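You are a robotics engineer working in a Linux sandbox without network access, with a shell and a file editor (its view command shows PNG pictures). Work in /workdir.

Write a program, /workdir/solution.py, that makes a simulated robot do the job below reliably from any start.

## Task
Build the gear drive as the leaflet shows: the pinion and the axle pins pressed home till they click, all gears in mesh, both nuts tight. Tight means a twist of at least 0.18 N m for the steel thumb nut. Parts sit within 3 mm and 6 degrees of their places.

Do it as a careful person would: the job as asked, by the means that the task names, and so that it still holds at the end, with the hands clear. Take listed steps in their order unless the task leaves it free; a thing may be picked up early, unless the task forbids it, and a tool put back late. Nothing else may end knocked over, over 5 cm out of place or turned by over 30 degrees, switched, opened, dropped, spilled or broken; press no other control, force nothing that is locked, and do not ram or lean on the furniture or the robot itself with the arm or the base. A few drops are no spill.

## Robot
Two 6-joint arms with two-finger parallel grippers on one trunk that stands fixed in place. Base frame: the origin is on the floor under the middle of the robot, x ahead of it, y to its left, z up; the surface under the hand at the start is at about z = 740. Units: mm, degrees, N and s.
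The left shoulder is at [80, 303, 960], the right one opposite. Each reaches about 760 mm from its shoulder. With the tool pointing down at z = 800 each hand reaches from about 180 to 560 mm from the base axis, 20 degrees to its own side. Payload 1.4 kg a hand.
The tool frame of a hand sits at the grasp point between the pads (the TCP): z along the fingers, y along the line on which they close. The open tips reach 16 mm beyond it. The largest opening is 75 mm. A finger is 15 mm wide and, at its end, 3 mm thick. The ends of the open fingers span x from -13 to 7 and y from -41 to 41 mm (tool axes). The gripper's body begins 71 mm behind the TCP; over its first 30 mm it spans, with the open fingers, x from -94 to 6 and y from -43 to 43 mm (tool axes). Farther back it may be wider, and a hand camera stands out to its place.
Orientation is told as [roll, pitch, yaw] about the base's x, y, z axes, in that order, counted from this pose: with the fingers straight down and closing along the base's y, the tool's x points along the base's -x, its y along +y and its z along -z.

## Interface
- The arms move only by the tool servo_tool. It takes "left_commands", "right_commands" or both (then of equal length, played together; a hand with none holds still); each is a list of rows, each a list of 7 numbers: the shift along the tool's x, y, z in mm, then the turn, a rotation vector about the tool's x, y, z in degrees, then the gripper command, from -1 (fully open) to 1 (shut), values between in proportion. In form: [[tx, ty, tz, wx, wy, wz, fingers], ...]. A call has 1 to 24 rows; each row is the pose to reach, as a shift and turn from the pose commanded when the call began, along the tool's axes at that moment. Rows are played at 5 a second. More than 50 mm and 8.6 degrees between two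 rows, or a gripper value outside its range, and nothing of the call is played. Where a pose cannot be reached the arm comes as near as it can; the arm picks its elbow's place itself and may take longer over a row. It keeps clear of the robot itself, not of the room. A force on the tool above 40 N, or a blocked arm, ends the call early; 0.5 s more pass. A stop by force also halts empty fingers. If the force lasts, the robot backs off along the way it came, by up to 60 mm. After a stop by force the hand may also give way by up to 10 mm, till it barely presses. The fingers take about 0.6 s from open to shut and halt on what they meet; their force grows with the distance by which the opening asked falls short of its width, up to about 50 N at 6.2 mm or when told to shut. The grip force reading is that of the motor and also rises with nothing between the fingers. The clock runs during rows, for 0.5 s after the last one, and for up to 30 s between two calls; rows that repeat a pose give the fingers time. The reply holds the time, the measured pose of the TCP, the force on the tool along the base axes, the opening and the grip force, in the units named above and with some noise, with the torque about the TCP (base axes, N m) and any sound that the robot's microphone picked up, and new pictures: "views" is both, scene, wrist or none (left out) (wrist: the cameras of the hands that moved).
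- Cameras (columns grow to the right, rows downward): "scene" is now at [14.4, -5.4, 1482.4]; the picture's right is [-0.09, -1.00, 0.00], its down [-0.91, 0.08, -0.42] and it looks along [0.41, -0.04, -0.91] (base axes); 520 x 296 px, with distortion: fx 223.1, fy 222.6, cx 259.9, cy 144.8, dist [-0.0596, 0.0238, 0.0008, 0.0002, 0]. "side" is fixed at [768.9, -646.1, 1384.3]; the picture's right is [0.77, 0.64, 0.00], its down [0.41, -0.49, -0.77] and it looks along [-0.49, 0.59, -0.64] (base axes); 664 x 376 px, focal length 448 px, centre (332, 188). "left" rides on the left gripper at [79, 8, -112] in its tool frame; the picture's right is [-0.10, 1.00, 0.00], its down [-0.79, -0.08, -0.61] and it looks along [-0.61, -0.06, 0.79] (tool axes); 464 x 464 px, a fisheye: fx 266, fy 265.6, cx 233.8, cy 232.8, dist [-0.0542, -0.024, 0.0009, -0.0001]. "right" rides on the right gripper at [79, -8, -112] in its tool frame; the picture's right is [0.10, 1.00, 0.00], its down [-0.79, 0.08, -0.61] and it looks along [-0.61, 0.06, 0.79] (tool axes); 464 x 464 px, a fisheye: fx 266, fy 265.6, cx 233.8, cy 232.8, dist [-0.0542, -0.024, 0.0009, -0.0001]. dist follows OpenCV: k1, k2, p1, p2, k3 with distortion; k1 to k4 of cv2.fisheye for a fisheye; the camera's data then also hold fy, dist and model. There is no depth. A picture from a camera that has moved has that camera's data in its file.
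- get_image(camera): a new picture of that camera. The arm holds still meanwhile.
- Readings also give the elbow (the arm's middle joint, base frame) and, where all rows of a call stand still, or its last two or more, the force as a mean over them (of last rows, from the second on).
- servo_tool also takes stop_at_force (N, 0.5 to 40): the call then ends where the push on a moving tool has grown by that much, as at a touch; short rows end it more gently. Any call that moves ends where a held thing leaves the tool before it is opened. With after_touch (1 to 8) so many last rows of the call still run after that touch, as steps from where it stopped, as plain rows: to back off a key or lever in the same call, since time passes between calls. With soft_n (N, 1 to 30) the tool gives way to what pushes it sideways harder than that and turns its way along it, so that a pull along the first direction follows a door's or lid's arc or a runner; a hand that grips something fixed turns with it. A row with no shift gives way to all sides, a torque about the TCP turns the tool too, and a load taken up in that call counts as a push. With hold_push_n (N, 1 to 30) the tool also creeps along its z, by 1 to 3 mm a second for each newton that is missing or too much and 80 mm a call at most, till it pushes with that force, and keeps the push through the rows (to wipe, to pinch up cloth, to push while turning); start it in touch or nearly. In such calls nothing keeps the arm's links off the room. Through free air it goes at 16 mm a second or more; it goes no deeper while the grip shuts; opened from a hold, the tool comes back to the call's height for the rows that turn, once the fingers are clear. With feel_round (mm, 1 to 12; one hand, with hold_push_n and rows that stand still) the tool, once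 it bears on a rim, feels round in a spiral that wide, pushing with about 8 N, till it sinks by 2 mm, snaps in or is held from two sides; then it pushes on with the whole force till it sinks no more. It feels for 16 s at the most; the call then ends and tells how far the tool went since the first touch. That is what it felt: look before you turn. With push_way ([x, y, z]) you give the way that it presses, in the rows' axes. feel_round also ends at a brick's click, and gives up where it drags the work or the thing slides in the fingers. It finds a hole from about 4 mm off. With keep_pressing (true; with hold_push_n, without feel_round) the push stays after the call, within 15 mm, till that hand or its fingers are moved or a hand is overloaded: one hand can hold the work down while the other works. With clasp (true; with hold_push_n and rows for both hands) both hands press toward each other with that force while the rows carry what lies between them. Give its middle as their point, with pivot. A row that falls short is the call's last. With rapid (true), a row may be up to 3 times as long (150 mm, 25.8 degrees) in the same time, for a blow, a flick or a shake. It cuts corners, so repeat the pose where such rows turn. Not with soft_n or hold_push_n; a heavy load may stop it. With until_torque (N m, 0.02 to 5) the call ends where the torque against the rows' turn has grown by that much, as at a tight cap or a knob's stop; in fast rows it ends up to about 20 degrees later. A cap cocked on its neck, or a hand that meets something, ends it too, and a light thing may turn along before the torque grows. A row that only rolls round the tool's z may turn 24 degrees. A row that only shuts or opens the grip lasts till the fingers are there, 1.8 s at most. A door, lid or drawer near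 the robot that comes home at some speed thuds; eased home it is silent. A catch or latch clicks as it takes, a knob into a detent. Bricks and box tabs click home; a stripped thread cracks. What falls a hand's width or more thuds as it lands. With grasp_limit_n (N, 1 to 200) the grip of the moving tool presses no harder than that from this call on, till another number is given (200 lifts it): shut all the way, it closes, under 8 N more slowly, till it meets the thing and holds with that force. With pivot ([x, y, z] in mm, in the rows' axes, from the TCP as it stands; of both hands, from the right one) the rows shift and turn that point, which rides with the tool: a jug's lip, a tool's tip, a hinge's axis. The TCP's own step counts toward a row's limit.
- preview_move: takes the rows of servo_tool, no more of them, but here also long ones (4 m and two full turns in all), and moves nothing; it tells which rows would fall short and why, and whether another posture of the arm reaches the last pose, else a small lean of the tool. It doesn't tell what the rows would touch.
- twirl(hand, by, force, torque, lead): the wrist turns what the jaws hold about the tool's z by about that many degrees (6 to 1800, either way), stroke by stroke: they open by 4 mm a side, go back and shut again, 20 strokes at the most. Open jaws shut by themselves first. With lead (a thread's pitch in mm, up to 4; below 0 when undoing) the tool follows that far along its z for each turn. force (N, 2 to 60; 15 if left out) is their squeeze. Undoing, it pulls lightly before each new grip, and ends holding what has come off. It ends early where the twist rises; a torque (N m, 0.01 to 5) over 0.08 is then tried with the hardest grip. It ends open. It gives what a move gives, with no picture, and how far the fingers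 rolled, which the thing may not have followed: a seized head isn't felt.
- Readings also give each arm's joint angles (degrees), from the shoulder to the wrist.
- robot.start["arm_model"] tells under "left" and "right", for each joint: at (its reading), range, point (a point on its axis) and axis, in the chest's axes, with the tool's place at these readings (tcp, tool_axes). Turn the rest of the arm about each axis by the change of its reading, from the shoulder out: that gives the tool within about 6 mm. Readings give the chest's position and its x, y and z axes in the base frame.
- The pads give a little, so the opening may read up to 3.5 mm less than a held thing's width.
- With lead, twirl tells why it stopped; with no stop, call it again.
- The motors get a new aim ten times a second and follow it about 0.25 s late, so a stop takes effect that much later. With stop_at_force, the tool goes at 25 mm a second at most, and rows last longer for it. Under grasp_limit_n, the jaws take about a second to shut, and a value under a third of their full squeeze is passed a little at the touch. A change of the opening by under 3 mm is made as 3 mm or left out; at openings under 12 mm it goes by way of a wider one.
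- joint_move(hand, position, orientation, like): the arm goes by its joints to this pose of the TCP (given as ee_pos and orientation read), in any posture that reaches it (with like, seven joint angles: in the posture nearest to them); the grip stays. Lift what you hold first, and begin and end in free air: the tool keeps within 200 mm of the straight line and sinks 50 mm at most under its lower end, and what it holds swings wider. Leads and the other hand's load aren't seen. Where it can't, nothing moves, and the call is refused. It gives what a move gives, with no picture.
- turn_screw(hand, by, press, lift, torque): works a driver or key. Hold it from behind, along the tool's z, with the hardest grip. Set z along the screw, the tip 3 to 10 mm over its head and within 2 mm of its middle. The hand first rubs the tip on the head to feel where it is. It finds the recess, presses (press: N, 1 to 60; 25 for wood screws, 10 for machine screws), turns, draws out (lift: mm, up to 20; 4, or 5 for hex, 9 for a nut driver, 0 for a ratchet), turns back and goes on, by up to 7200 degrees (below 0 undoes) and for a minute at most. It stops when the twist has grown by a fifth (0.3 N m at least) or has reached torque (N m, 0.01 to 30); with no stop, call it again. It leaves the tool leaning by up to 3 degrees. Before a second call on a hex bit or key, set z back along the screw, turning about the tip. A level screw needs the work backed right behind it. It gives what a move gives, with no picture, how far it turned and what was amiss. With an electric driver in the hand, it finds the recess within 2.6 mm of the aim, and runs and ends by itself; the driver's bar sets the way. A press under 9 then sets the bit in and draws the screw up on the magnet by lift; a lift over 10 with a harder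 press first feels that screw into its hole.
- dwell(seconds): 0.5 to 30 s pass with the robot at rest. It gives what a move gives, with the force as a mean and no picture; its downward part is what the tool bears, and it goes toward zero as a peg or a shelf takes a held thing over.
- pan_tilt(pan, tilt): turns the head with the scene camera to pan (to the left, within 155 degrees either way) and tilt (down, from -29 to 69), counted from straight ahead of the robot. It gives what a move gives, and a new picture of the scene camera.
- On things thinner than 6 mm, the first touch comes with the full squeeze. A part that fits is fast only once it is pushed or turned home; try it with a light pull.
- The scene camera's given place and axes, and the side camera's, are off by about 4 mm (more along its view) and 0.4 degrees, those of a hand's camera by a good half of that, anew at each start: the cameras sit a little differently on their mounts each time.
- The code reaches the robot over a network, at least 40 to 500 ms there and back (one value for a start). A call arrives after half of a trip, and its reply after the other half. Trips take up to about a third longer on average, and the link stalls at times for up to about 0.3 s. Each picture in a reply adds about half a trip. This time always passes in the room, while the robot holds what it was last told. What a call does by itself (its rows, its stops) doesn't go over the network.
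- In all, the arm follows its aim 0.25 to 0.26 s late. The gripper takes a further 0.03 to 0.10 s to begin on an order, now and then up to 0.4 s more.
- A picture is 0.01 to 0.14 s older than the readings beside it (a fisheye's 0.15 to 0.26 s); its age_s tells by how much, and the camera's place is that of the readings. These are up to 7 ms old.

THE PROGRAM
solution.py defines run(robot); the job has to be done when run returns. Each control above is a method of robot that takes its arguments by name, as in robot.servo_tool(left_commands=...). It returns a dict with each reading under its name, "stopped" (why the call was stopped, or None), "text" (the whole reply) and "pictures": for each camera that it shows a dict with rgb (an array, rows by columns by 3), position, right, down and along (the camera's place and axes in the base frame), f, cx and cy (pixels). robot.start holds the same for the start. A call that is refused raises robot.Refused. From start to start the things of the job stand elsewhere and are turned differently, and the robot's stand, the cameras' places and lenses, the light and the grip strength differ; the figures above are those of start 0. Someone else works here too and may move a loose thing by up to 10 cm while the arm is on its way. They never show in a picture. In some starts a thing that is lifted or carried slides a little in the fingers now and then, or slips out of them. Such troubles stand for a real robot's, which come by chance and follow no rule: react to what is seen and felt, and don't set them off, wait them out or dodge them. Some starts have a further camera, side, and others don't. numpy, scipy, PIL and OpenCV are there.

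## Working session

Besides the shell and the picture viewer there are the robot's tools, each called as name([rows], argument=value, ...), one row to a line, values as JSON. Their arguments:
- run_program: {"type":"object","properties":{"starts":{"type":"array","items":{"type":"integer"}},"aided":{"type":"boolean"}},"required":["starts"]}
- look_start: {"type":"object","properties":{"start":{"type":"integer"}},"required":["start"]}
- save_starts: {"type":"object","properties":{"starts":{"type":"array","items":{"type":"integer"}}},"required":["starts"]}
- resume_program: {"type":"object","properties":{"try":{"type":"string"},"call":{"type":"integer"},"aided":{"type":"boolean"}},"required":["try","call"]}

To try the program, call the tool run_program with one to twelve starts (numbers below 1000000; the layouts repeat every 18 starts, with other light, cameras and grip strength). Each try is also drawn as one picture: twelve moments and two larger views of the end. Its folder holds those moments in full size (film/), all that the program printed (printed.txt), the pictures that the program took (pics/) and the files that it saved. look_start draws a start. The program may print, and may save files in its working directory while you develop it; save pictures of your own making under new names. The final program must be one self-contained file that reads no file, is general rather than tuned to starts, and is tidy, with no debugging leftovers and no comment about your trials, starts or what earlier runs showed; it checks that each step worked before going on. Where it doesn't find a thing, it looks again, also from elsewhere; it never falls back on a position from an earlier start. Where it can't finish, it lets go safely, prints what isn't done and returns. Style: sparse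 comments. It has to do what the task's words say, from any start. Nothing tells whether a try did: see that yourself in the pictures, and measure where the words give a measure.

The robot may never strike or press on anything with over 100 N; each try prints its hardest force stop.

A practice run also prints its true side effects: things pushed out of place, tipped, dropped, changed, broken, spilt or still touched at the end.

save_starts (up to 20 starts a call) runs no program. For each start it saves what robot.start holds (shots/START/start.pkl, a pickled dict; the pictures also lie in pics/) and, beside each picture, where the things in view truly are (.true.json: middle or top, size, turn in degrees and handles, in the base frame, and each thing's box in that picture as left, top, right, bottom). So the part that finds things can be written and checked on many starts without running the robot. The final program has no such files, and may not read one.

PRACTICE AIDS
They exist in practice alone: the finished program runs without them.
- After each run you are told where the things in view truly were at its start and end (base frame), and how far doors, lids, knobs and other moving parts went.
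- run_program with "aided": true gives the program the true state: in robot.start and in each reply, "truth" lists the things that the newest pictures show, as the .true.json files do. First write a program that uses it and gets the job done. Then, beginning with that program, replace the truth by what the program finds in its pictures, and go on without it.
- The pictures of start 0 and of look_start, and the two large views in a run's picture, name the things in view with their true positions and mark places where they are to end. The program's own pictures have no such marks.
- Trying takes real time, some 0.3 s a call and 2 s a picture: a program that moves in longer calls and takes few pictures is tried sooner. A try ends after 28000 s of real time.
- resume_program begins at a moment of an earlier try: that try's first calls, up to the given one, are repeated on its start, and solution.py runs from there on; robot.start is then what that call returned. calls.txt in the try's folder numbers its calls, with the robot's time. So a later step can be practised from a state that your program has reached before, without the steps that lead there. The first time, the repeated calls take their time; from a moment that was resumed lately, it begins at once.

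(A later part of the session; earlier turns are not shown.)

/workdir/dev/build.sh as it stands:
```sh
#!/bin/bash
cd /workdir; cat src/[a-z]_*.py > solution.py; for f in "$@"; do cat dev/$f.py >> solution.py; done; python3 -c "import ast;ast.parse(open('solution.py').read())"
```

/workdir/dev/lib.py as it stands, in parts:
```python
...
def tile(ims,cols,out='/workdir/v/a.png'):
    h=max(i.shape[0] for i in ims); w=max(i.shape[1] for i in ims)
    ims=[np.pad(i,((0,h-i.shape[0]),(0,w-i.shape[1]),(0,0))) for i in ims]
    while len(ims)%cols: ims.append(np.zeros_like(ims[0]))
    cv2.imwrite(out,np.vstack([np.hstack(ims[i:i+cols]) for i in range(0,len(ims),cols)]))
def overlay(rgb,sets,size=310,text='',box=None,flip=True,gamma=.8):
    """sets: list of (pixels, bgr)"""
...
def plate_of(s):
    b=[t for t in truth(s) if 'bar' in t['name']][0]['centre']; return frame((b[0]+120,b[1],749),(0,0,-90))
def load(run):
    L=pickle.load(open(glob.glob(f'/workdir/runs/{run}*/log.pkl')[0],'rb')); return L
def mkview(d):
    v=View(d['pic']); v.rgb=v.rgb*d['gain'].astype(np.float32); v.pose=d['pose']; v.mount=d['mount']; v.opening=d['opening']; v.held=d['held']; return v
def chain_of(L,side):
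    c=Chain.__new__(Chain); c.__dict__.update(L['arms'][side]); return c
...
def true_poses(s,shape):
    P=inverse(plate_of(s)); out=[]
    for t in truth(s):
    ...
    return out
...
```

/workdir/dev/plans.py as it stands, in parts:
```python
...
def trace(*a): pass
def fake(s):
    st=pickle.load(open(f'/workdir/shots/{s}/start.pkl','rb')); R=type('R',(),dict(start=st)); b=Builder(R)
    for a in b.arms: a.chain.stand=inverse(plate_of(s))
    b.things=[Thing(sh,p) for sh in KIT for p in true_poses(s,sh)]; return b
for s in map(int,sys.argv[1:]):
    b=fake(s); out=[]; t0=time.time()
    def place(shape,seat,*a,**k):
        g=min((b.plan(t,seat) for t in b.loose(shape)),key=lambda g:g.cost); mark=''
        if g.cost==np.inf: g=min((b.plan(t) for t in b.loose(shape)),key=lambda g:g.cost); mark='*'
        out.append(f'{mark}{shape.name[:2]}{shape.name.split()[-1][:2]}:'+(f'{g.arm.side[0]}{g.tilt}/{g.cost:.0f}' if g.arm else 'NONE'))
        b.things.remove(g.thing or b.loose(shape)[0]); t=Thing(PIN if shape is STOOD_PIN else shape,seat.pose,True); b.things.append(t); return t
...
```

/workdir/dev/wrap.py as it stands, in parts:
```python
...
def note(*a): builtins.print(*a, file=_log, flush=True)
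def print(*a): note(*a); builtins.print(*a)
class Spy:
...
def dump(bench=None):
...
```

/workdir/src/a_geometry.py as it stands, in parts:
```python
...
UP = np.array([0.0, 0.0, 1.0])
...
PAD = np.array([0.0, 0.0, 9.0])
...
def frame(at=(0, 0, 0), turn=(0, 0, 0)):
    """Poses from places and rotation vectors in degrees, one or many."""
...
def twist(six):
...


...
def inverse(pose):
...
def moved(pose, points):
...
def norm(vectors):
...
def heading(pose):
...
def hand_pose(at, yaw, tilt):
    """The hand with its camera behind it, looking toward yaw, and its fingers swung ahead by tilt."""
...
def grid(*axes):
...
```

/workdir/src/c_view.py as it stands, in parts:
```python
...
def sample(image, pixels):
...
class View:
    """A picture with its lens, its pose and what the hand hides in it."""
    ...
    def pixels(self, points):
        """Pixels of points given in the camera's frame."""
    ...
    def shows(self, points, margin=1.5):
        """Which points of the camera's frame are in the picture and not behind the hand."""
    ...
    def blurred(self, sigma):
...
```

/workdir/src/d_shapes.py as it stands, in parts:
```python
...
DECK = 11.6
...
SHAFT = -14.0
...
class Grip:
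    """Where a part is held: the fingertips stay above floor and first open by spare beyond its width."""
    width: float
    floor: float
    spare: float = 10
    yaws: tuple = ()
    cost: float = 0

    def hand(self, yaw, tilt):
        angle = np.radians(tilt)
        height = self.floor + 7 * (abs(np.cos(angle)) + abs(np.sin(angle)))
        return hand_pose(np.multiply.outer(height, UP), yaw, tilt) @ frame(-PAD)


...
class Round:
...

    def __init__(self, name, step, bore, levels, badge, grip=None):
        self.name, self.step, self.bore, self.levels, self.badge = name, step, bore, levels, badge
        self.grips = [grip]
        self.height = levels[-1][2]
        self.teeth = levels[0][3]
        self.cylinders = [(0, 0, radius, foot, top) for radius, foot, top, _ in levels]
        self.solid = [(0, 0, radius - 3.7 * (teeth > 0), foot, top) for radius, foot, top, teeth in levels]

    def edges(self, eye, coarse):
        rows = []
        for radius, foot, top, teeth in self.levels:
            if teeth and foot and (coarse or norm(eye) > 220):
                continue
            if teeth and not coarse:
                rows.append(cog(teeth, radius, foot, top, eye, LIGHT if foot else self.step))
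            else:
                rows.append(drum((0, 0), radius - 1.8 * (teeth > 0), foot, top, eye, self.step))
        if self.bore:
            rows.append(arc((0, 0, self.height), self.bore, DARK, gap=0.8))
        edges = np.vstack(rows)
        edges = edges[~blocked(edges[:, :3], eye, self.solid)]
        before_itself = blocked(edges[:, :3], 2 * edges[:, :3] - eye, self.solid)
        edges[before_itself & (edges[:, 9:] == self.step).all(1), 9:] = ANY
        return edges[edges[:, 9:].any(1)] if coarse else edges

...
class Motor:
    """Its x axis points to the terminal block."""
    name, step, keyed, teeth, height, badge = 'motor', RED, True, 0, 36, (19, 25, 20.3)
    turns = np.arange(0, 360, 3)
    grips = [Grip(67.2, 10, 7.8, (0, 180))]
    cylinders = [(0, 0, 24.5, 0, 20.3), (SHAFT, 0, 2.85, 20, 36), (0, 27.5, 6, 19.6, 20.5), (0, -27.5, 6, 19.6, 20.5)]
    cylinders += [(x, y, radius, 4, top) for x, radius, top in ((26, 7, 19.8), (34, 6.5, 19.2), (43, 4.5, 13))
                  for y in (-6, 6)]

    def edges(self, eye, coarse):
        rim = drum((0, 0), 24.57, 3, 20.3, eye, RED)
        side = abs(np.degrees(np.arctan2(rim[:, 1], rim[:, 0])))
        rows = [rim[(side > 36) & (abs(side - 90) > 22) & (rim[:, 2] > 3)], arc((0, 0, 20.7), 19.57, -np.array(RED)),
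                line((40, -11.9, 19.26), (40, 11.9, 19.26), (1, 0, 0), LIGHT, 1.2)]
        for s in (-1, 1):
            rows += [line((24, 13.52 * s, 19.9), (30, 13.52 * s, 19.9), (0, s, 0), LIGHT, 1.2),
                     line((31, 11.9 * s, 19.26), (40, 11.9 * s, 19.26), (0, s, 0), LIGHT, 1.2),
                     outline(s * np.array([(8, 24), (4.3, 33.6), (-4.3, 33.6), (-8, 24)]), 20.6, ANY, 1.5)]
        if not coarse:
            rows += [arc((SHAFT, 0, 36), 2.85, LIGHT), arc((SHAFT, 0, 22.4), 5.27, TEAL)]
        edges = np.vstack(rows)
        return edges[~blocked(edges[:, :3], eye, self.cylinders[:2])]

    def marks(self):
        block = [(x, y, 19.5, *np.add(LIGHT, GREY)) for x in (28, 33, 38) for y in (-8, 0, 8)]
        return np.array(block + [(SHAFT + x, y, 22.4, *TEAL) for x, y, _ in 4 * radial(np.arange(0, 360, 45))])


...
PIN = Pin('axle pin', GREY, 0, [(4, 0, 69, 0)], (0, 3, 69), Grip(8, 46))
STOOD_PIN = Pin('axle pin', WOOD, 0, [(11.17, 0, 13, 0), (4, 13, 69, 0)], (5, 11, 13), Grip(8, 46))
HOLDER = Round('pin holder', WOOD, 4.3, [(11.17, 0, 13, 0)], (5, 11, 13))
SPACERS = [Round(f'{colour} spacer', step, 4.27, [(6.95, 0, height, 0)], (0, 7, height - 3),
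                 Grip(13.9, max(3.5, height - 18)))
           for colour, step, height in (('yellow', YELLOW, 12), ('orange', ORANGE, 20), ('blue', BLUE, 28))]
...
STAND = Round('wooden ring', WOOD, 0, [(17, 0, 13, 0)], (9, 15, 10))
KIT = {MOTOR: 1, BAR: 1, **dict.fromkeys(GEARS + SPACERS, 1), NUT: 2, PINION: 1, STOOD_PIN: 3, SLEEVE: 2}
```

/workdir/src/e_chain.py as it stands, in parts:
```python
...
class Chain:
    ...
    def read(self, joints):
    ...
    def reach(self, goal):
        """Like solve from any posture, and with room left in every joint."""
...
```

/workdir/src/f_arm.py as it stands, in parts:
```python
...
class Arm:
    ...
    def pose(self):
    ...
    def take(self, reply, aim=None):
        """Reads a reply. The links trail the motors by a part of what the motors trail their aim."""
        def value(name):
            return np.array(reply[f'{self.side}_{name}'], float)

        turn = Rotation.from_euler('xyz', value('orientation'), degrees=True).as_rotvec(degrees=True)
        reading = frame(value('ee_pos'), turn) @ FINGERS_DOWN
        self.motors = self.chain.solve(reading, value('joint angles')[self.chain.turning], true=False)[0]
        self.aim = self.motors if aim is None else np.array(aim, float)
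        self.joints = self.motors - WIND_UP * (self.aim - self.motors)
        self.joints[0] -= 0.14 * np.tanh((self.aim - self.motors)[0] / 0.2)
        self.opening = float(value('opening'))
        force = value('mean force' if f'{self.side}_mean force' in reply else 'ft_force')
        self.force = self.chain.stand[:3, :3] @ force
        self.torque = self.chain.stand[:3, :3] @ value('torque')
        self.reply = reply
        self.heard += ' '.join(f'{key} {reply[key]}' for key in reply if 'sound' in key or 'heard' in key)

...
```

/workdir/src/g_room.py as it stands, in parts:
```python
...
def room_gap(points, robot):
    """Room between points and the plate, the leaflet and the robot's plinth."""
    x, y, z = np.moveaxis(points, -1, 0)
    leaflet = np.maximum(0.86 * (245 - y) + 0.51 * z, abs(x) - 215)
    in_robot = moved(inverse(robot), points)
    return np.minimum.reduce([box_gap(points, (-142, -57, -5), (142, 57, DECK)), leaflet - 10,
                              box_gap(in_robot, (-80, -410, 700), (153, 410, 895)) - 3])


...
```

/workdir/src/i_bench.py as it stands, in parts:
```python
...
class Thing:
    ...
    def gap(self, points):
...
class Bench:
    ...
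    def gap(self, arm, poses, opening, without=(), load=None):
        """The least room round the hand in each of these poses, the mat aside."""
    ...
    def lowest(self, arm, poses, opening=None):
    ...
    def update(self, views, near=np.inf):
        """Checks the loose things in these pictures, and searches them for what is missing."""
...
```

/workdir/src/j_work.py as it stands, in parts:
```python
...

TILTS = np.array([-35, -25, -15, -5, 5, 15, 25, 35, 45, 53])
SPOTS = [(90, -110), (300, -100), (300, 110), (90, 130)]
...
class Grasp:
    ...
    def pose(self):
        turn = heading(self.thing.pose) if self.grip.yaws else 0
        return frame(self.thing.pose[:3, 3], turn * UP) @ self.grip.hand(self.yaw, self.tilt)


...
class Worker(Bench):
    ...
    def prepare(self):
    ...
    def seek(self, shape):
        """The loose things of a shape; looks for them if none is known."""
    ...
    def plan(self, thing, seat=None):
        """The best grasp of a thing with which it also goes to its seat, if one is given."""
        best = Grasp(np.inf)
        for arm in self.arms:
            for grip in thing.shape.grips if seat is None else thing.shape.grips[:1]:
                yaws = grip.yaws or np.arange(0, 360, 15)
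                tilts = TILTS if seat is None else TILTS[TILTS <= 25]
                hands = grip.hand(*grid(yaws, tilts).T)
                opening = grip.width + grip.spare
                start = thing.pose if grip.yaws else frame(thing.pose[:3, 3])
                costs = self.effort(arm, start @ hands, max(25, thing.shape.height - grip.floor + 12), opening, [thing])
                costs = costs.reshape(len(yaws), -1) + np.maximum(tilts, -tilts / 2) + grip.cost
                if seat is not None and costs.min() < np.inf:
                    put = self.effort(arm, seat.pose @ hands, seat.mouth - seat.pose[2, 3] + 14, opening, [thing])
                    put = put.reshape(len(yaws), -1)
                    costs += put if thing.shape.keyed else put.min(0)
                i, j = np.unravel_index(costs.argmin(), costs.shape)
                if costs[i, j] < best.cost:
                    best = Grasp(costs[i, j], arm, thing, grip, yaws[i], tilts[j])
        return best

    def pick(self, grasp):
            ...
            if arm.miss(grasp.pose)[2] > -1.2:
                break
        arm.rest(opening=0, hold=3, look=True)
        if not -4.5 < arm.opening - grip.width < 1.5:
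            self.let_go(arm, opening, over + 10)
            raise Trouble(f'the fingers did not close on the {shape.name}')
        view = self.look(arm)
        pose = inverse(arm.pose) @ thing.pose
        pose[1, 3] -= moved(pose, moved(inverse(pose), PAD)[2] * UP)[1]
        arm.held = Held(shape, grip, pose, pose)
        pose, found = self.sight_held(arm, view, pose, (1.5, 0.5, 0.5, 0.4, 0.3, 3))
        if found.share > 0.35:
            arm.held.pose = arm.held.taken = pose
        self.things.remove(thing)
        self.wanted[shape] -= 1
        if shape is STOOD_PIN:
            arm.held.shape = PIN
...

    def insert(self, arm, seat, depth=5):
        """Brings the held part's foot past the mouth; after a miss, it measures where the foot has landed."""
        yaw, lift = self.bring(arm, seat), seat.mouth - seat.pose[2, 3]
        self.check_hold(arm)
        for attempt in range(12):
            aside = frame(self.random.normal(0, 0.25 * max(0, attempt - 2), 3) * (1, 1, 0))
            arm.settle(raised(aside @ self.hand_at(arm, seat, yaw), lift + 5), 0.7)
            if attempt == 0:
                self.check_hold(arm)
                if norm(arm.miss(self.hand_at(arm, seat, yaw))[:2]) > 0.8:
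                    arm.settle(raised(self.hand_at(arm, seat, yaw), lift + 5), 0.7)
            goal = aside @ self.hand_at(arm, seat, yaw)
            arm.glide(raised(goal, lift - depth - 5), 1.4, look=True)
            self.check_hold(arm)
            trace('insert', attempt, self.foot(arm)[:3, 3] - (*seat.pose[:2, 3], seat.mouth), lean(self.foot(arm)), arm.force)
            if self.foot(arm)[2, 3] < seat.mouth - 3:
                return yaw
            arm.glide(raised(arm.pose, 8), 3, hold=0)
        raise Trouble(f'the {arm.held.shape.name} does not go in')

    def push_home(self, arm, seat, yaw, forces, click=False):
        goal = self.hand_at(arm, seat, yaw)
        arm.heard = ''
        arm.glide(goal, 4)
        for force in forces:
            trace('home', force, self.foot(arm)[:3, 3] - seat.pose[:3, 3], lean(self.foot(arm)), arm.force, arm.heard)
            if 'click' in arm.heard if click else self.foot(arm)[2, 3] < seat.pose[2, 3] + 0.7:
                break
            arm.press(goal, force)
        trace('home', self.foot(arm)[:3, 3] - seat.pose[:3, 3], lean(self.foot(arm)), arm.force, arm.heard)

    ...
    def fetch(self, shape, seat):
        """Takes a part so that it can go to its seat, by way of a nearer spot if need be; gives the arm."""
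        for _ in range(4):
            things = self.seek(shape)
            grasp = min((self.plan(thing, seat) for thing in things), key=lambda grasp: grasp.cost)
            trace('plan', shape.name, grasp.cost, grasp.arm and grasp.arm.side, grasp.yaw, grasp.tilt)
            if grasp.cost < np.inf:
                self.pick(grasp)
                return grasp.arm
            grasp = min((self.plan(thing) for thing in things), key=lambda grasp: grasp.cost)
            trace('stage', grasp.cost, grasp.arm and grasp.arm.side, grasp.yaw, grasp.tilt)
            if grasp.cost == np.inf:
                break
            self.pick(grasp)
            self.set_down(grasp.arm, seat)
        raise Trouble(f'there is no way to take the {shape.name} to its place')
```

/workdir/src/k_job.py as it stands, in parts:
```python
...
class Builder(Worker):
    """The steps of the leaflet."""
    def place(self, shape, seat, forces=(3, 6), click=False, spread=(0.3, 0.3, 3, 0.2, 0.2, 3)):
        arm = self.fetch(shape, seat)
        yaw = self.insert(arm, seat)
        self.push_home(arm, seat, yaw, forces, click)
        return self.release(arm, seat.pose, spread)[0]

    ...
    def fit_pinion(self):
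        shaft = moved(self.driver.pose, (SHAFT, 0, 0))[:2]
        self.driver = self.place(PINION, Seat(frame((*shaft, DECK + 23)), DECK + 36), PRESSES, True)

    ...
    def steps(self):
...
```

View /workdir/v/a.png

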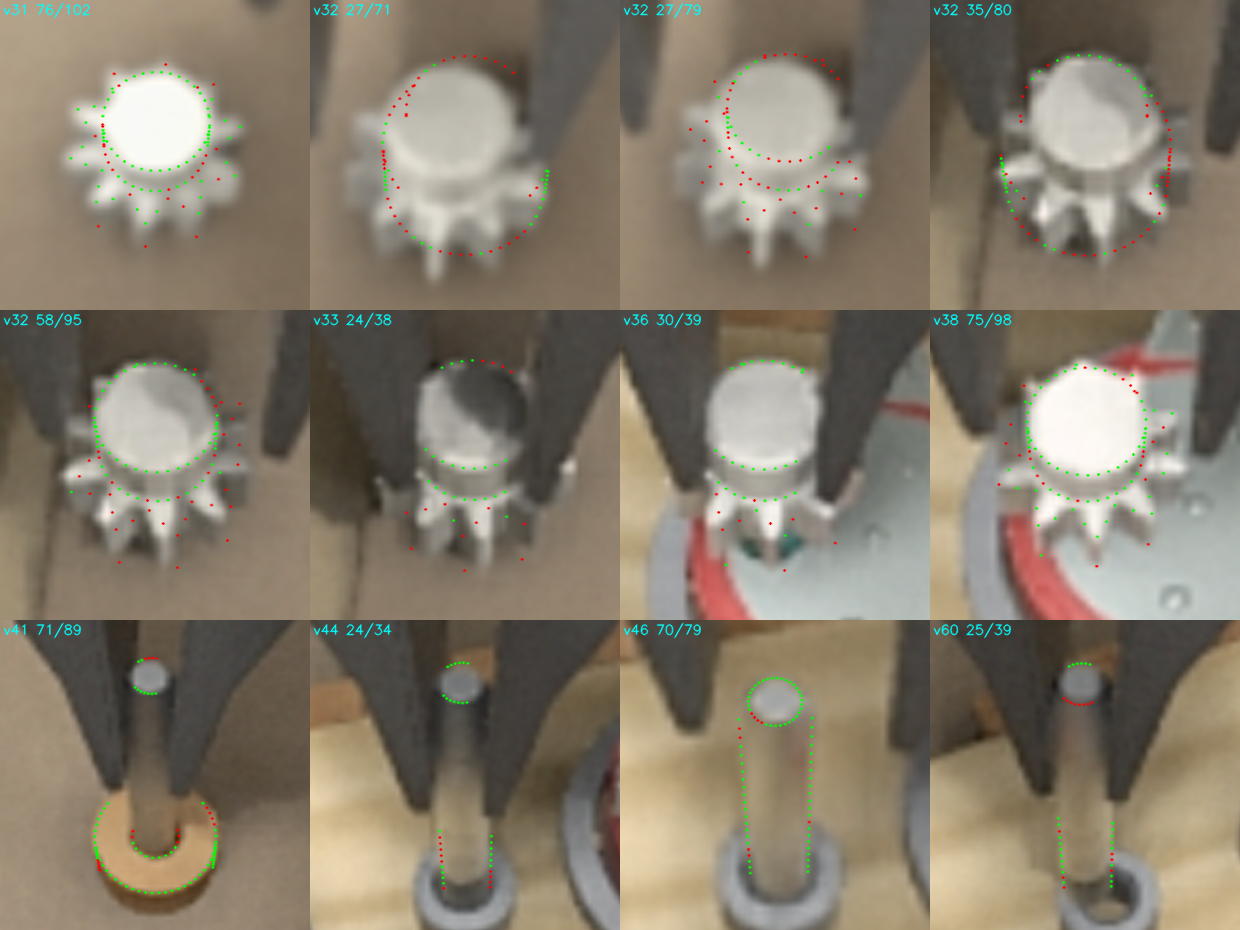

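```bash
cd /workdir && python3 - <<'E'
import re
def sub(f,a,b):
    s=open(f).read(); assert a in s,(f,a); open(f,'w').write(s.replace(a,b))
sub('src/d_shapes.py',"""            if teeth and foot and (coarse or norm(eye) > 220):
                continue
""","""            if teeth == 10 and (coarse or norm(eye) > 220 if foot else coarse and norm(eye) < 180):
                continue
""")
sub('src/f_arm.py',"""        self.heard += ' '.join(f'{key} {reply[key]}' for key in reply if 'sound' in key or 'heard' in key)""","""        self.heard += str(reply.get('heard', ''))""")
sub('src/j_work.py',"if 'click' in arm.heard if click","if 'snap' in arm.heard if click")
sub('src/k_job.py',"DECK + 23)), DECK + 36)","DECK + 26)), DECK + 35)")
E
cat > dev/pl2.py <<'E'
exec(open('/workdir/dev/plans.py').read().split("for s in map")[0])
for s,name in ((0,'yellow spacer'),(4,'orange spacer'),(6,'orange spacer'),(1,'motor')):
    b=fake(s); t=[t for t in b.things if t.shape.name==name][0]
    print(s,name,t.pose[:2,3].round(),heading(t.pose).round(),moved(inverse(b.arms[0].chain.stand),t.pose[:3,3]).round(),[(o.shape.name,o.pose[:2,3].round().tolist()) for o in b.things if o is not t and o.gap(t.pose[None,:3,3]+(0,0,14))[0]<70])
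    g=t.shape.grips[0]
    for arm in b.arms:
        O=grid(np.arange(0,360,5) if name!='motor' else np.arange(0,360,15),np.arange(-50,66,5)); P=frame(t.pose[:3,3])@g.hand(*O.T)
        q,ok=arm.chain.reach(P); gaps=b.gap(arm,P,g.width+g.spare,[t]); low=b.lowest(arm,P,g.width+g.spare)
        gaps[~ok|(low<2)]=-99; i=np.argsort(-gaps)[:6]; print('  ',arm.side,[(O[k].tolist(),round(gaps[k],1)) for k in i if gaps[k]>-99])
E
python3 dev/pl2.py
```

```text
0 yellow spacer [-211. -169.] 35.0 [171. 101. 749.] []
   left [([70.0, -30.0], np.float64(0.9)), ([90.0, -45.0], np.float64(0.3)), ([65.0, -30.0], np.float64(0.0)), ([70.0, -35.0], np.float64(-0.0)), ([90.0, -40.0], np.float64(-0.1)), ([65.0, -35.0], np.float64(-0.1))]
   right [([70.0, -30.0], np.float64(0.9)), ([65.0, -30.0], np.float64(0.0)), ([70.0, -35.0], np.float64(-0.0)), ([90.0, -40.0], np.float64(-0.1)), ([65.0, -35.0], np.float64(-0.1)), ([70.0, -40.0], np.float64(-0.2))]
4 orange spacer [ 43. -69.] -154.0 [271.  -3. 749.] [('bridge bar', [-0.0, -120.0])]
   left [([275.0, -5.0], np.float64(3.1)), ([280.0, 5.0], np.float64(2.6)), ([280.0, 0.0], np.float64(2.4)), ([280.0, -5.0], np.float64(1.9)), ([285.0, 15.0], np.float64(1.6)), ([285.0, 10.0], np.float64(1.6))]
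   right [([265.0, -5.0], np.float64(3.1)), ([260.0, 5.0], np.float64(2.6)), ([260.0, 0.0], np.float64(2.4)), ([260.0, -5.0], np.float64(1.9)), ([255.0, 15.0], np.float64(1.6)), ([255.0, 10.0], np.float64(1.6))]
6 orange spacer [-45. -66.] 19.0 [324.  35. 749.] [('bridge bar', [-0.0, -120.0])]
   left [([90.0, 15.0], np.float64(0.2)), ([80.0, 35.0], np.float64(0.0)), ([85.0, 35.0], np.float64(0.0)), ([100.0, 35.0], np.float64(0.0)), ([95.0, 35.0], np.float64(0.0)), ([90.0, 35.0], np.float64(0.0))]
   right [([90.0, 15.0], np.float64(0.2)), ([85.0, 35.0], np.float64(0.0)), ([95.0, 35.0], np.float64(0.0)), ([90.0, 35.0], np.float64(0.0)), ([100.0, 35.0], np.float64(0.0)), ([80.0, 35.0], np.float64(0.0))]
1 motor [ 66. 168.] -73.0 [658. -76. 749.] []
   left [([60.0, 55.0], np.float64(-7.4))]
   right [([150.0, 45.0], np.float64(25.0)), ([150.0, 50.0], np.float64(25.0)), ([150.0, 55.0], np.float64(25.0)), ([135.0, 40.0], np.float64(25.0)), ([90.0, 40.0], np.float64(24.7)), ([135.0, 45.0], np.float64(24.4))]
```

```bash
cd /workdir && python3 - <<'E'
import sys; sys.argv=['x']
exec(open('/workdir/dev/lib.py').read())
ims=[]
for s in (0,6):
    st=pickle.load(open(f'/workdir/shots/{s}/start.pkl','rb'))
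    if 'side' not in st['pictures']: print('no side',s); continue
    p=st['pictures']['side']; v=View(p); sets=[]
    for z,c in ((895,(0,0,255)),(850,(0,255,0)),(800,(255,0,0)),(749,(0,255,255))):
        P=grid([153],np.arange(-410,411,20),[z]); sets.append((v.pixels(moved(inverse(v.pose),P)),c))
    ims.append(overlay(p['rgb'],sets,size=620,box=(270,180,210),flip=False,gamma=.55))
L=load('014_start5')
best=[]
for n,d in enumerate(L['views']):
    ch=chain_of(L,d['side']); R=twist(ch.errors[:6])@ch.stand; v=mkview(d)
    P=moved(R,grid([153],np.arange(-410,411,10),[760])); c=moved(inverse(v.pose),P); ok=v.shows(c)
    best.append((ok.sum(),n))
for _,n in sorted(best)[::-1][:3]:
    d=L['views'][n]; ch=chain_of(L,d['side']); R=twist(ch.errors[:6])@ch.stand; v=mkview(d); sets=[]
    for z,c in ((895,(0,0,255)),(850,(0,255,0)),(800,(255,0,0)),(749,(0,255,255))):
        P=moved(inverse(v.pose),moved(R,grid([153],np.arange(-410,411,10),[z]))); sets.append((v.pixels(P[v.shows(P)]),c))
    ims.append(overlay(v.rgb,sets,size=620,box=(232,232,232),gamma=.55))
tile(ims[:4],2)
E
```

```text
(no output)
```

View /workdir/v/a.png

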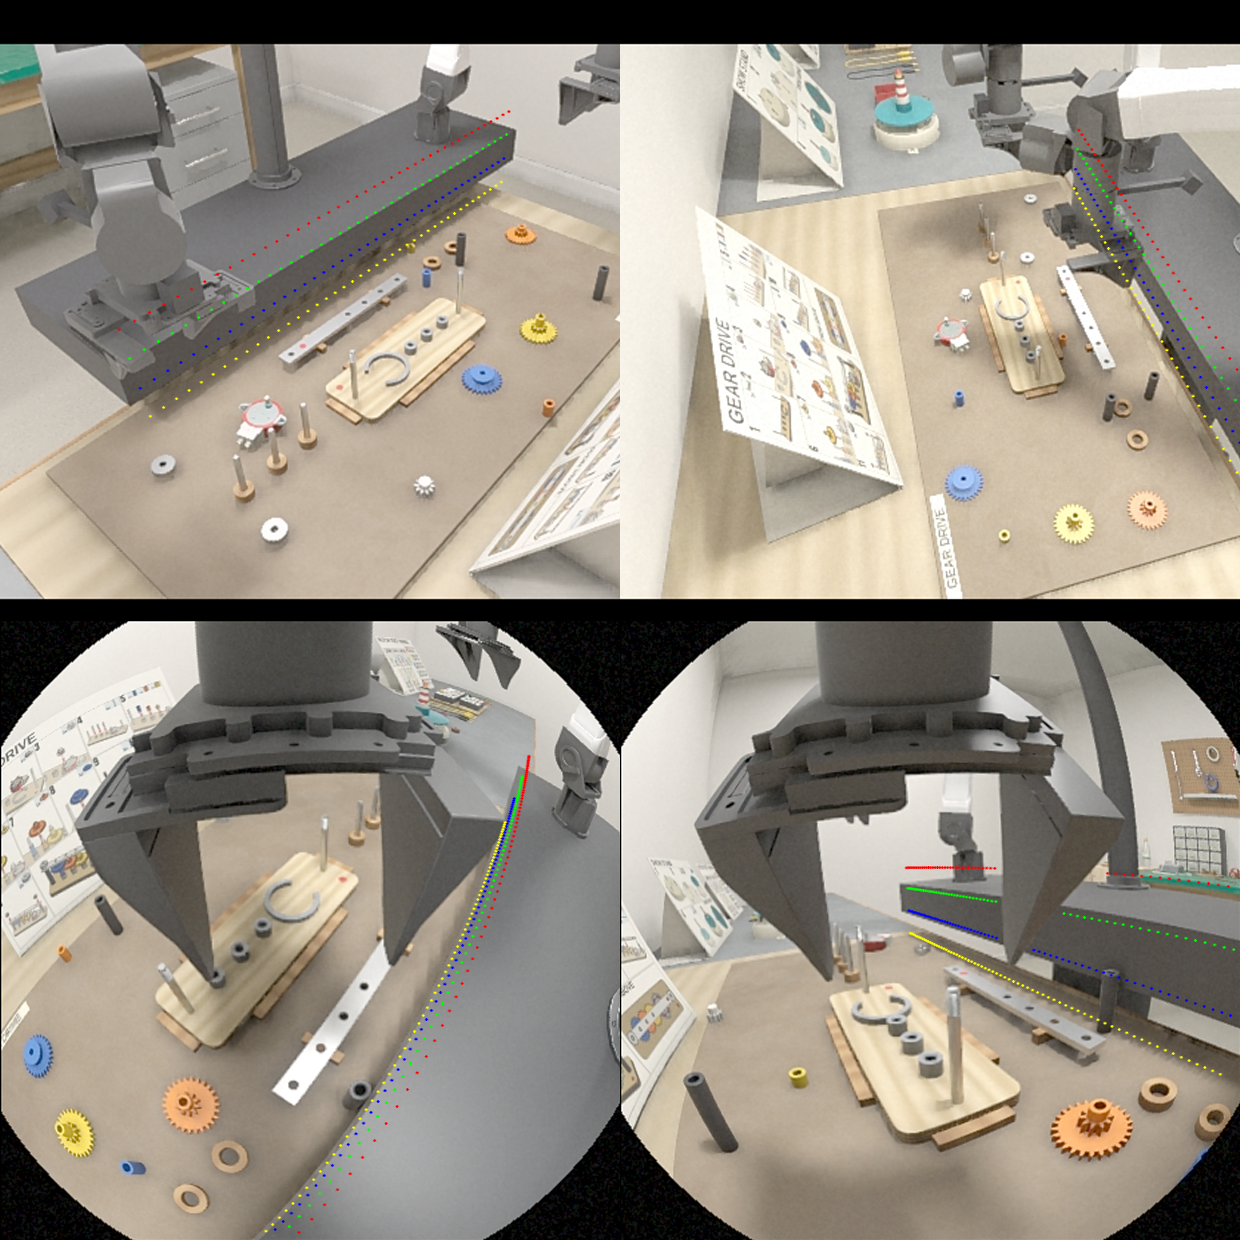

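```bash
cd /workdir && cat > dev/pl3.py <<'E'
exec(open('/workdir/dev/lib.py').read())
xs,zs=np.arange(110,190,1.),np.arange(770,910,1.); tot=np.zeros((len(xs),len(zs))); ys=np.arange(-380,381,40)
for run in ('014_start5','014_start0','010_start8','010_start13'):
  L=load(run)
  for d in L['views'][:24]:
    ch=chain_of(L,d['side']); R=twist(ch.errors[:6])@ch.stand; v=mkview(d)
    P=moved(inverse(v.pose)@R,grid(xs,ys,zs)); px=v.pixels(P); ok=sample(v.clear,np.clip(px,0,463))*(P[:,2]>0)
    g=np.log(v.blurred(1.0)+10); m=np.sqrt((cv2.Sobel(g,-1,1,0)**2+cv2.Sobel(g,-1,0,1)**2).sum(2))
    s=(np.minimum(sample(m,px),.6)*ok).reshape(len(xs),len(ys),len(zs)); tot+=s.sum(1)
im=cv2.resize(np.uint8(255*(tot-tot.min())/np.ptp(tot)).T[::-1],None,fx=4,fy=4,interpolation=0); cv2.imwrite('v/a.png',im)
pk=np.argwhere(tot==cv2.dilate(tot,np.ones((11,11)))); print(sorted([(round(tot[i,j]),xs[i],zs[j]) for i,j in pk])[::-1][:5])
E
python3 dev/pl3.py
```

```text
[(189, np.float64(156.0), np.float64(788.0)), (188, np.float64(162.0), np.float64(795.0)), (180, np.float64(170.0), np.float64(770.0)), (178, np.float64(188.0), np.float64(804.0)), (167, np.float64(180.0), np.float64(791.0))]
```

View /workdir/v/a.png

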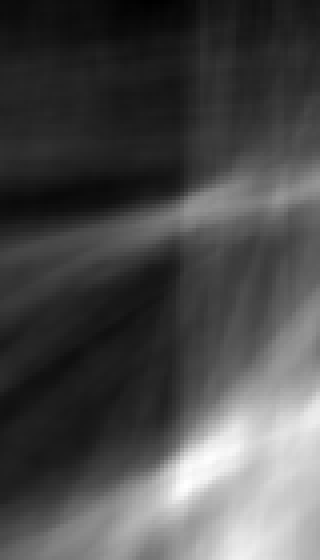

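```bash
cd /workdir && cat > dev/sub.py <<'E'
def sub(f,a,b,n=1):
    import glob
    f=glob.glob(f'/workdir/src/{f}_*.py')[0] if len(f)==1 else f
    s=open(f).read(); assert a in s,(f,a); assert n==0 or s.count(a)==n,(s.count(a),a); open(f,'w').write(s.replace(a,b))
E
python3 - <<'E'
exec(open('dev/sub.py').read())
sub('g',"(-80, -410, 700), (153, 410, 895)) - 3","(-80, -410, 786), (156, 410, 857)) - 4")
sub('d','''    yaws: tuple = ()
    cost: float = 0

    def hand(self, yaw, tilt):
        angle = np.radians(tilt)
        height = self.floor + 7 * (abs(np.cos(angle)) + abs(np.sin(angle)))
        return hand_pose(np.multiply.outer(height, UP), yaw, tilt) @ frame(-PAD)
''','''    yaws: tuple = tuple(range(0, 360, 15))
    cost: float = 0
    ahead: float = 0

    def hand(self, yaw, tilt):
        angle = np.radians(tilt)
        height = self.floor + 7 * (abs(np.cos(angle)) + abs(np.sin(angle)))
        return hand_pose(np.multiply.outer(height, UP) + (self.ahead, 0, 0), yaw, tilt) @ frame(-PAD)
''')
sub('d',"def __init__(self, name, step, bore, levels, badge, grip=None):","def __init__(self, name, step, bore, levels, badge, *grips):")
sub('d',"self.grips = [grip]","self.grips = grips")
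sub('d',"grips = [Grip(67.2, 10, 7.8, (0, 180))]","grips = [Grip(67.2, 10, 7.8, (0, 180)), Grip(5.7, 24, cost=60, ahead=SHAFT)]")
sub('d',"Grip(13.9, max(3.5, height - 18)))","Grip(13.9, max(3.5, height - 18)), Grip(13.9, height - 7, 7, cost=15))")
sub('j',"TILTS = np.array([-35, -25, -15, -5, 5, 15, 25, 35, 45, 53])","TILTS = np.array([-35, -25, -16, -8, 0, 8, 16, 25, 33, 40, 47, 54])")
sub('j',"if self.grip.yaws else 0","if self.thing.shape.keyed else 0")
sub('j',"""            for grip in thing.shape.grips if seat is None else thing.shape.grips[:1]:
                yaws = grip.yaws or np.arange(0, 360, 15)
""","""            for grip in thing.shape.grips:
                if grip.cost >= best.cost or grip.ahead and seat is not None:
                    continue
""")
sub('j',"grid(yaws, tilts)","grid(grip.yaws, tilts)")
sub('j',"thing.pose if grip.yaws else","thing.pose if thing.shape.keyed else")
sub('j',"len(yaws), -1","-1, len(tilts)",2)
sub('j',"grip, yaws[i]","grip, grip.yaws[i]")
sub('j',"moved(inverse(pose), PAD)[2] * UP)[1]","moved(inverse(pose), PAD)[2] * UP + (grip.ahead, 0, 0))[1]")
sub('dev/plans.py',"for p in true_poses(s,sh)]; return b","for p in true_poses(s,sh)]\n    if s==7: b.things.append(Thing(SPACERS[0],frame((*moved(inverse(plate_of(s)),(601,275,749))[:2],0))))\n    return b")
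E
(python3 dev/plans.py 0 1 2 3 4 5 6 7 8 > /tmp/p1 2>&1 &  python3 dev/plans.py 9 10 11 12 13 14 15 16 17 > /tmp/p2 2>&1; wait); cat /tmp/p1 /tmp/p2
```

```text
0 momo:r-16/25 pipi:r0/10 axpi:r0/5 axpi:r0/5 axpi:r0/6 yesp:r-8/25 orsp:r-8/36 blsp:r0/11 yege:l0/29 orge:l0/19 blge:r0/7 slsl:r0/14 *slsl:l0/2 brba:r0/9 thnu:r0/10 thnu:r0/11 5
1 *momo:r47/115 pipi:r0/24 axpi:r-16/26 axpi:r25/35 axpi:r25/42 yesp:l25/44 orsp:l25/40 blsp:l-8/24 yege:l25/38 orge:l-16/30 blge:l25/36 slsl:l0/22 *slsl:l33/41 brba:r25/40 *thnu:r0/2 *thnu:r33/38 3
2 momo:r0/26 pipi:r0/19 axpi:r-8/23 axpi:r-25/29 axpi:r-35/40 yesp:l0/30 orsp:l0/15 blsp:l0/12 yege:l0/22 orge:l25/39 blge:r25/52 slsl:l0/18 slsl:l-25/36 brba:l0/16 thnu:l0/23 thnu:r0/12 4
3 *momo:r33/40 pipi:r25/42 axpi:r0/7 axpi:r0/12 axpi:r0/21 yesp:l-25/37 orsp:l16/35 blsp:r25/37 yege:l-25/34 orge:l0/28 *blge:l40/48 slsl:l0/23 slsl:r25/46 brba:r0/12 thnu:r-16/33 thnu:r0/16 3
4 momo:r0/8 pipi:l0/13 axpi:r0/6 axpi:r0/12 axpi:r0/21 yesp:l0/15 orsp:l0/36 blsp:l0/10 yege:l0/12 orge:l0/12 blge:l0/16 slsl:l0/19 slsl:l0/20 brba:l0/9 thnu:l0/15 thnu:r0/21 6
5 momo:r0/9 pipi:r0/26 axpi:r0/6 axpi:r0/12 axpi:r0/21 yesp:l0/15 orsp:l0/21 blsp:l0/10 yege:l0/12 orge:l0/12 blge:l0/7 slsl:l0/24 slsl:r0/21 brba:l0/9 thnu:l-25/34 thnu:r0/10 5
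6 momo:r0/29 pipi:r0/14 axpi:r0/6 axpi:r0/10 axpi:r0/20 yesp:l0/20 orsp:l8/49 blsp:l0/21 yege:l0/16 orge:l0/12 blge:l0/14 slsl:l0/22 slsl:r25/39 brba:r0/10 thnu:r25/37 thnu:r0/10 5
7 momo:r25/43 pipi:r0/12 axpi:r0/15 axpi:r0/21 axpi:r-25/30 yesp:l25/39 orsp:l25/40 blsp:l16/27 yege:l16/29 orge:l25/45 blge:l0/13 slsl:l0/20 slsl:r25/47 brba:r8/23 thnu:r-35/45 thnu:r0/26 3
8 *momo:r33/95 pipi:r25/41 *axpi:r0/2 *axpi:r0/4 *axpi:r0/8 yesp:l16/36 orsp:l0/20 *blsp:l40/44 *yege:l40/45 orge:l0/18 blge:l25/40 slsl:l0/17 slsl:l25/42 brba:l0/20 *thnu:r0/2 thnu:r-8/32 4
9 momo:l8/41 pipi:r0/13 axpi:r0/14 axpi:r-8/21 axpi:r-16/30 yesp:l0/19 orsp:l0/25 blsp:l0/10 yege:l0/23 orge:l0/12 blge:l0/7 slsl:l0/19 slsl:l-16/28 brba:l0/8 thnu:l16/33 thnu:r0/10 5
10 momo:r0/30 pipi:r25/38 axpi:r0/18 axpi:r-8/23 axpi:r25/32 yesp:r25/42 orsp:l25/49 blsp:l25/39 yege:l25/48 *orge:l47/49 *blge:r40/54 slsl:l-16/28 *slsl:l47/51 brba:r8/28 thnu:r-35/47 thnu:r25/36 3
11 *momo:r0/2 pipi:r-8/31 axpi:r25/35 axpi:r25/46 *axpi:r0/2 yesp:l16/37 *orsp:l33/42 blsp:l0/21 yege:l-8/28 *orge:l33/39 blge:l0/19 slsl:l0/18 *slsl:l25/34 brba:l16/33 *thnu:r0/2 *thnu:r47/60 3
12 *momo:r33/38 pipi:r0/17 axpi:r0/18 axpi:r-8/23 axpi:r25/32 *yesp:l47/52 orsp:r25/43 *blsp:r54/74 yege:l25/55 orge:l25/40 blge:l25/33 slsl:l-16/31 *slsl:l0/15 brba:r8/28 thnu:r-35/47 thnu:r0/13 3
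13 momo:r0/15 pipi:r0/12 axpi:r0/15 axpi:r0/21 axpi:r-25/30 yesp:l16/31 orsp:l0/24 blsp:l0/25 yege:l25/37 orge:l16/29 blge:r25/37 slsl:l0/23 slsl:l-35/73 brba:r8/23 thnu:r25/50 thnu:r25/46 5
14 *momo:r16/24 pipi:r0/19 axpi:r0/7 axpi:r0/11 axpi:r0/21 yesp:l25/41 orsp:l16/35 blsp:l8/28 yege:l-25/34 orge:r25/46 blge:l0/19 slsl:l0/23 *slsl:l-8/21 brba:r0/12 thnu:r-16/33 thnu:r25/42 4
15 momo:r0/16 pipi:r0/12 axpi:r0/6 axpi:r0/10 axpi:r0/20 yesp:l0/21 orsp:l0/27 blsp:l0/10 yege:l0/16 orge:r25/48 blge:l-8/24 slsl:l0/22 slsl:r0/16 brba:r0/10 thnu:l8/32 thnu:r0/10 5
16 momo:r0/19 pipi:r0/24 axpi:r0/18 axpi:r-8/23 axpi:r25/32 yesp:l25/71 orsp:l25/46 blsp:l25/38 yege:l25/48 *orge:l47/51 *blge:l40/43 slsl:l-16/28 slsl:r0/15 brba:r8/28 thnu:r-35/47 thnu:r25/37 3
17 momo:r-8/25 pipi:r-8/28 axpi:r0/5 axpi:r0/5 axpi:r0/10 yesp:l-8/28 orsp:l16/34 blsp:l0/11 yege:l0/25 orge:l0/18 blge:l0/17 slsl:l0/28 *slsl:l0/11 brba:r0/8 thnu:r16/28 thnu:r0/11 4
```

```bash
cd /workdir && python3 - <<'E'
exec(open('dev/sub.py').read())
sub('j',"""                tilts = TILTS if seat is None else TILTS[TILTS <= 25]
                hands = grip.hand(*grid(grip.yaws, tilts).T)
""","""                hands = grip.hand(*grid(grip.yaws, TILTS).T)
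""")
sub('j',"-1, len(tilts)) + np.maximum(tilts, -tilts / 2) + grip.cost","-1, len(TILTS)) + np.maximum(TILTS, -TILTS / 2) + grip.cost")
sub('j',"put = put.reshape(-1, len(tilts))","put = put.reshape(-1, len(TILTS)) + 2 * np.maximum(TILTS - 25, 0)")
sub('j',"tilts[j]","TILTS[j]")
sub('j',"""        for _ in range(4):
            things = self.seek(shape)""","""        for moves in range(4):
            things = self.seek(shape)""")
sub('j',"if grasp.cost < np.inf:\n                self.pick","if grasp.cost < (np.inf if moves or shape is STOOD_PIN else 110):\n                self.pick")
sub('j',"[2, 3] < seat.mouth - 3:","[2, 3] < seat.mouth - depth:")
sub('j',"def insert(self, arm, seat, depth=5):","def insert(self, arm, seat, depth):")
sub('j',"lift - depth - 5), 1.4","lift - 10), 1.4")
sub('k',"yaw = self.insert(arm, seat)","yaw = self.insert(arm, seat, 1.5 if shape is STOOD_PIN else 4)")
sub('dev/plans.py',"if g.cost==np.inf:","if g.cost>110 and (shape is not STOOD_PIN or g.cost==np.inf):")
E
cat > dev/x6.py <<'E'
def run(robot):
    robot = Spy(robot); b = Builder(robot)
    try:
        b.prepare(); note([(t.shape.name, t.pose[:2, 3].round().tolist()) for t in b.things])
        for name, step in b.steps():
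            for k in range(3):
                note('STEP', name, robot.t, robot.n)
                try: step(); break
                except Trouble as e:
                    note('TROUBLE', e)
                    if k == 2 or any(a.held for a in b.arms): raise
        save(b)
    except Trouble as e: print(name, e); note(traceback.format_exc())
    finally: dump(b)
E
cat >> dev/wrap.py <<'E'
def save(b, name='state'):
    S = KIT.keys() | {PIN, HOLDER, STAND}
    pickle.dump(dict(n=b.robot.n, things=[(t.shape.name + str(len(t.shape.cylinders)), t.pose, t.fixed, t.lost) for t in b.things], wanted={s.name + str(len(s.cylinders)): n for s, n in b.wanted.items()},
        arms=[dict(chain=a.chain.__dict__, **{k: getattr(a, k) for k in ('mount', 'mount_cov', 'lags', 'aim', 'grip')}) for a in b.arms]), open(name + '.pkl', 'wb'))
def restore(robot, D):
    S = {s.name + str(len(s.cylinders)): s for s in KIT.keys() | {PIN, HOLDER, STAND}}
    b = Builder(robot)
    b.things = [Thing(S[n], *r) for n, *r in D['things']]; b.wanted = {S[n]: c for n, c in D['wanted'].items()}
    for a, d in zip(b.arms, D['arms']):
        a.chain.__dict__.update(d.pop('chain')); a.__dict__.update(d); a.take(robot.start, a.aim)
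    return b
E
(python3 dev/plans.py 1 3 8 10  > /tmp/p1 2>&1 &  python3 dev/plans.py 11 12 14 16 > /tmp/p2 2>&1; wait); cat /tmp/p1 /tmp/p2; dev/build.sh wrap x6
```

```text
1 *momo:r47/115 pipi:r0/24 axpi:r-16/26 axpi:r25/35 axpi:r25/42 yesp:l25/44 orsp:l25/40 blsp:l-8/24 yege:l25/38 orge:l-16/30 blge:l25/36 slsl:l0/22 slsl:l40/85 brba:r25/40 thnu:r33/73 thnu:r33/62 6
3 *momo:r33/40 pipi:r25/42 axpi:r0/7 axpi:r0/12 axpi:r0/21 yesp:l-25/37 orsp:l16/35 blsp:r25/37 yege:l-25/34 orge:l0/28 blge:r33/76 slsl:l0/23 slsl:r25/46 brba:r0/12 thnu:r-16/33 thnu:r0/16 9
8 *momo:r33/95 pipi:r25/41 axpi:r33/58 axpi:r33/71 axpi:r40/91 yesp:l16/36 orsp:l0/20 blsp:l33/70 yege:l33/74 orge:l0/18 blge:l25/40 slsl:l0/17 slsl:l25/42 brba:l0/20 thnu:l40/91 thnu:r-8/32 7
10 momo:r0/30 pipi:r25/38 axpi:r0/18 axpi:r-8/23 axpi:r25/32 yesp:r25/42 orsp:l25/49 blsp:l25/39 yege:l25/48 orge:l40/89 blge:r40/88 slsl:l-16/28 slsl:l47/109 brba:r8/28 thnu:r-35/47 thnu:r25/36 7
11 *momo:r0/2 pipi:r-8/31 axpi:r25/35 axpi:r25/46 axpi:r33/67 yesp:l16/37 orsp:l33/70 blsp:l0/21 yege:l-8/28 orge:l33/64 blge:l0/19 slsl:l0/18 slsl:l33/64 brba:l16/33 thnu:r40/94 thnu:r40/99 6
12 *momo:r33/38 pipi:r0/17 axpi:r0/18 axpi:r-8/23 axpi:r25/32 yesp:l40/96 orsp:r25/43 *blsp:r54/74 yege:l25/55 orge:l25/40 blge:l25/33 slsl:l-16/31 slsl:r33/74 brba:r8/28 thnu:r-35/47 thnu:r0/13 7
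14 *momo:r16/24 pipi:r0/19 axpi:r0/7 axpi:r0/11 axpi:r0/21 yesp:l25/41 orsp:l16/35 blsp:l8/28 yege:l-25/34 orge:r25/46 blge:l0/19 slsl:l0/23 slsl:l40/86 brba:r0/12 thnu:r-16/33 thnu:r25/42 9
16 momo:r0/19 pipi:r0/24 axpi:r0/18 axpi:r-8/23 axpi:r25/32 yesp:l25/71 orsp:l25/46 blsp:l25/38 yege:l25/48 orge:l40/92 blge:l33/65 slsl:l-16/28 slsl:r0/15 brba:r8/28 thnu:r-35/47 thnu:r25/37 7
```

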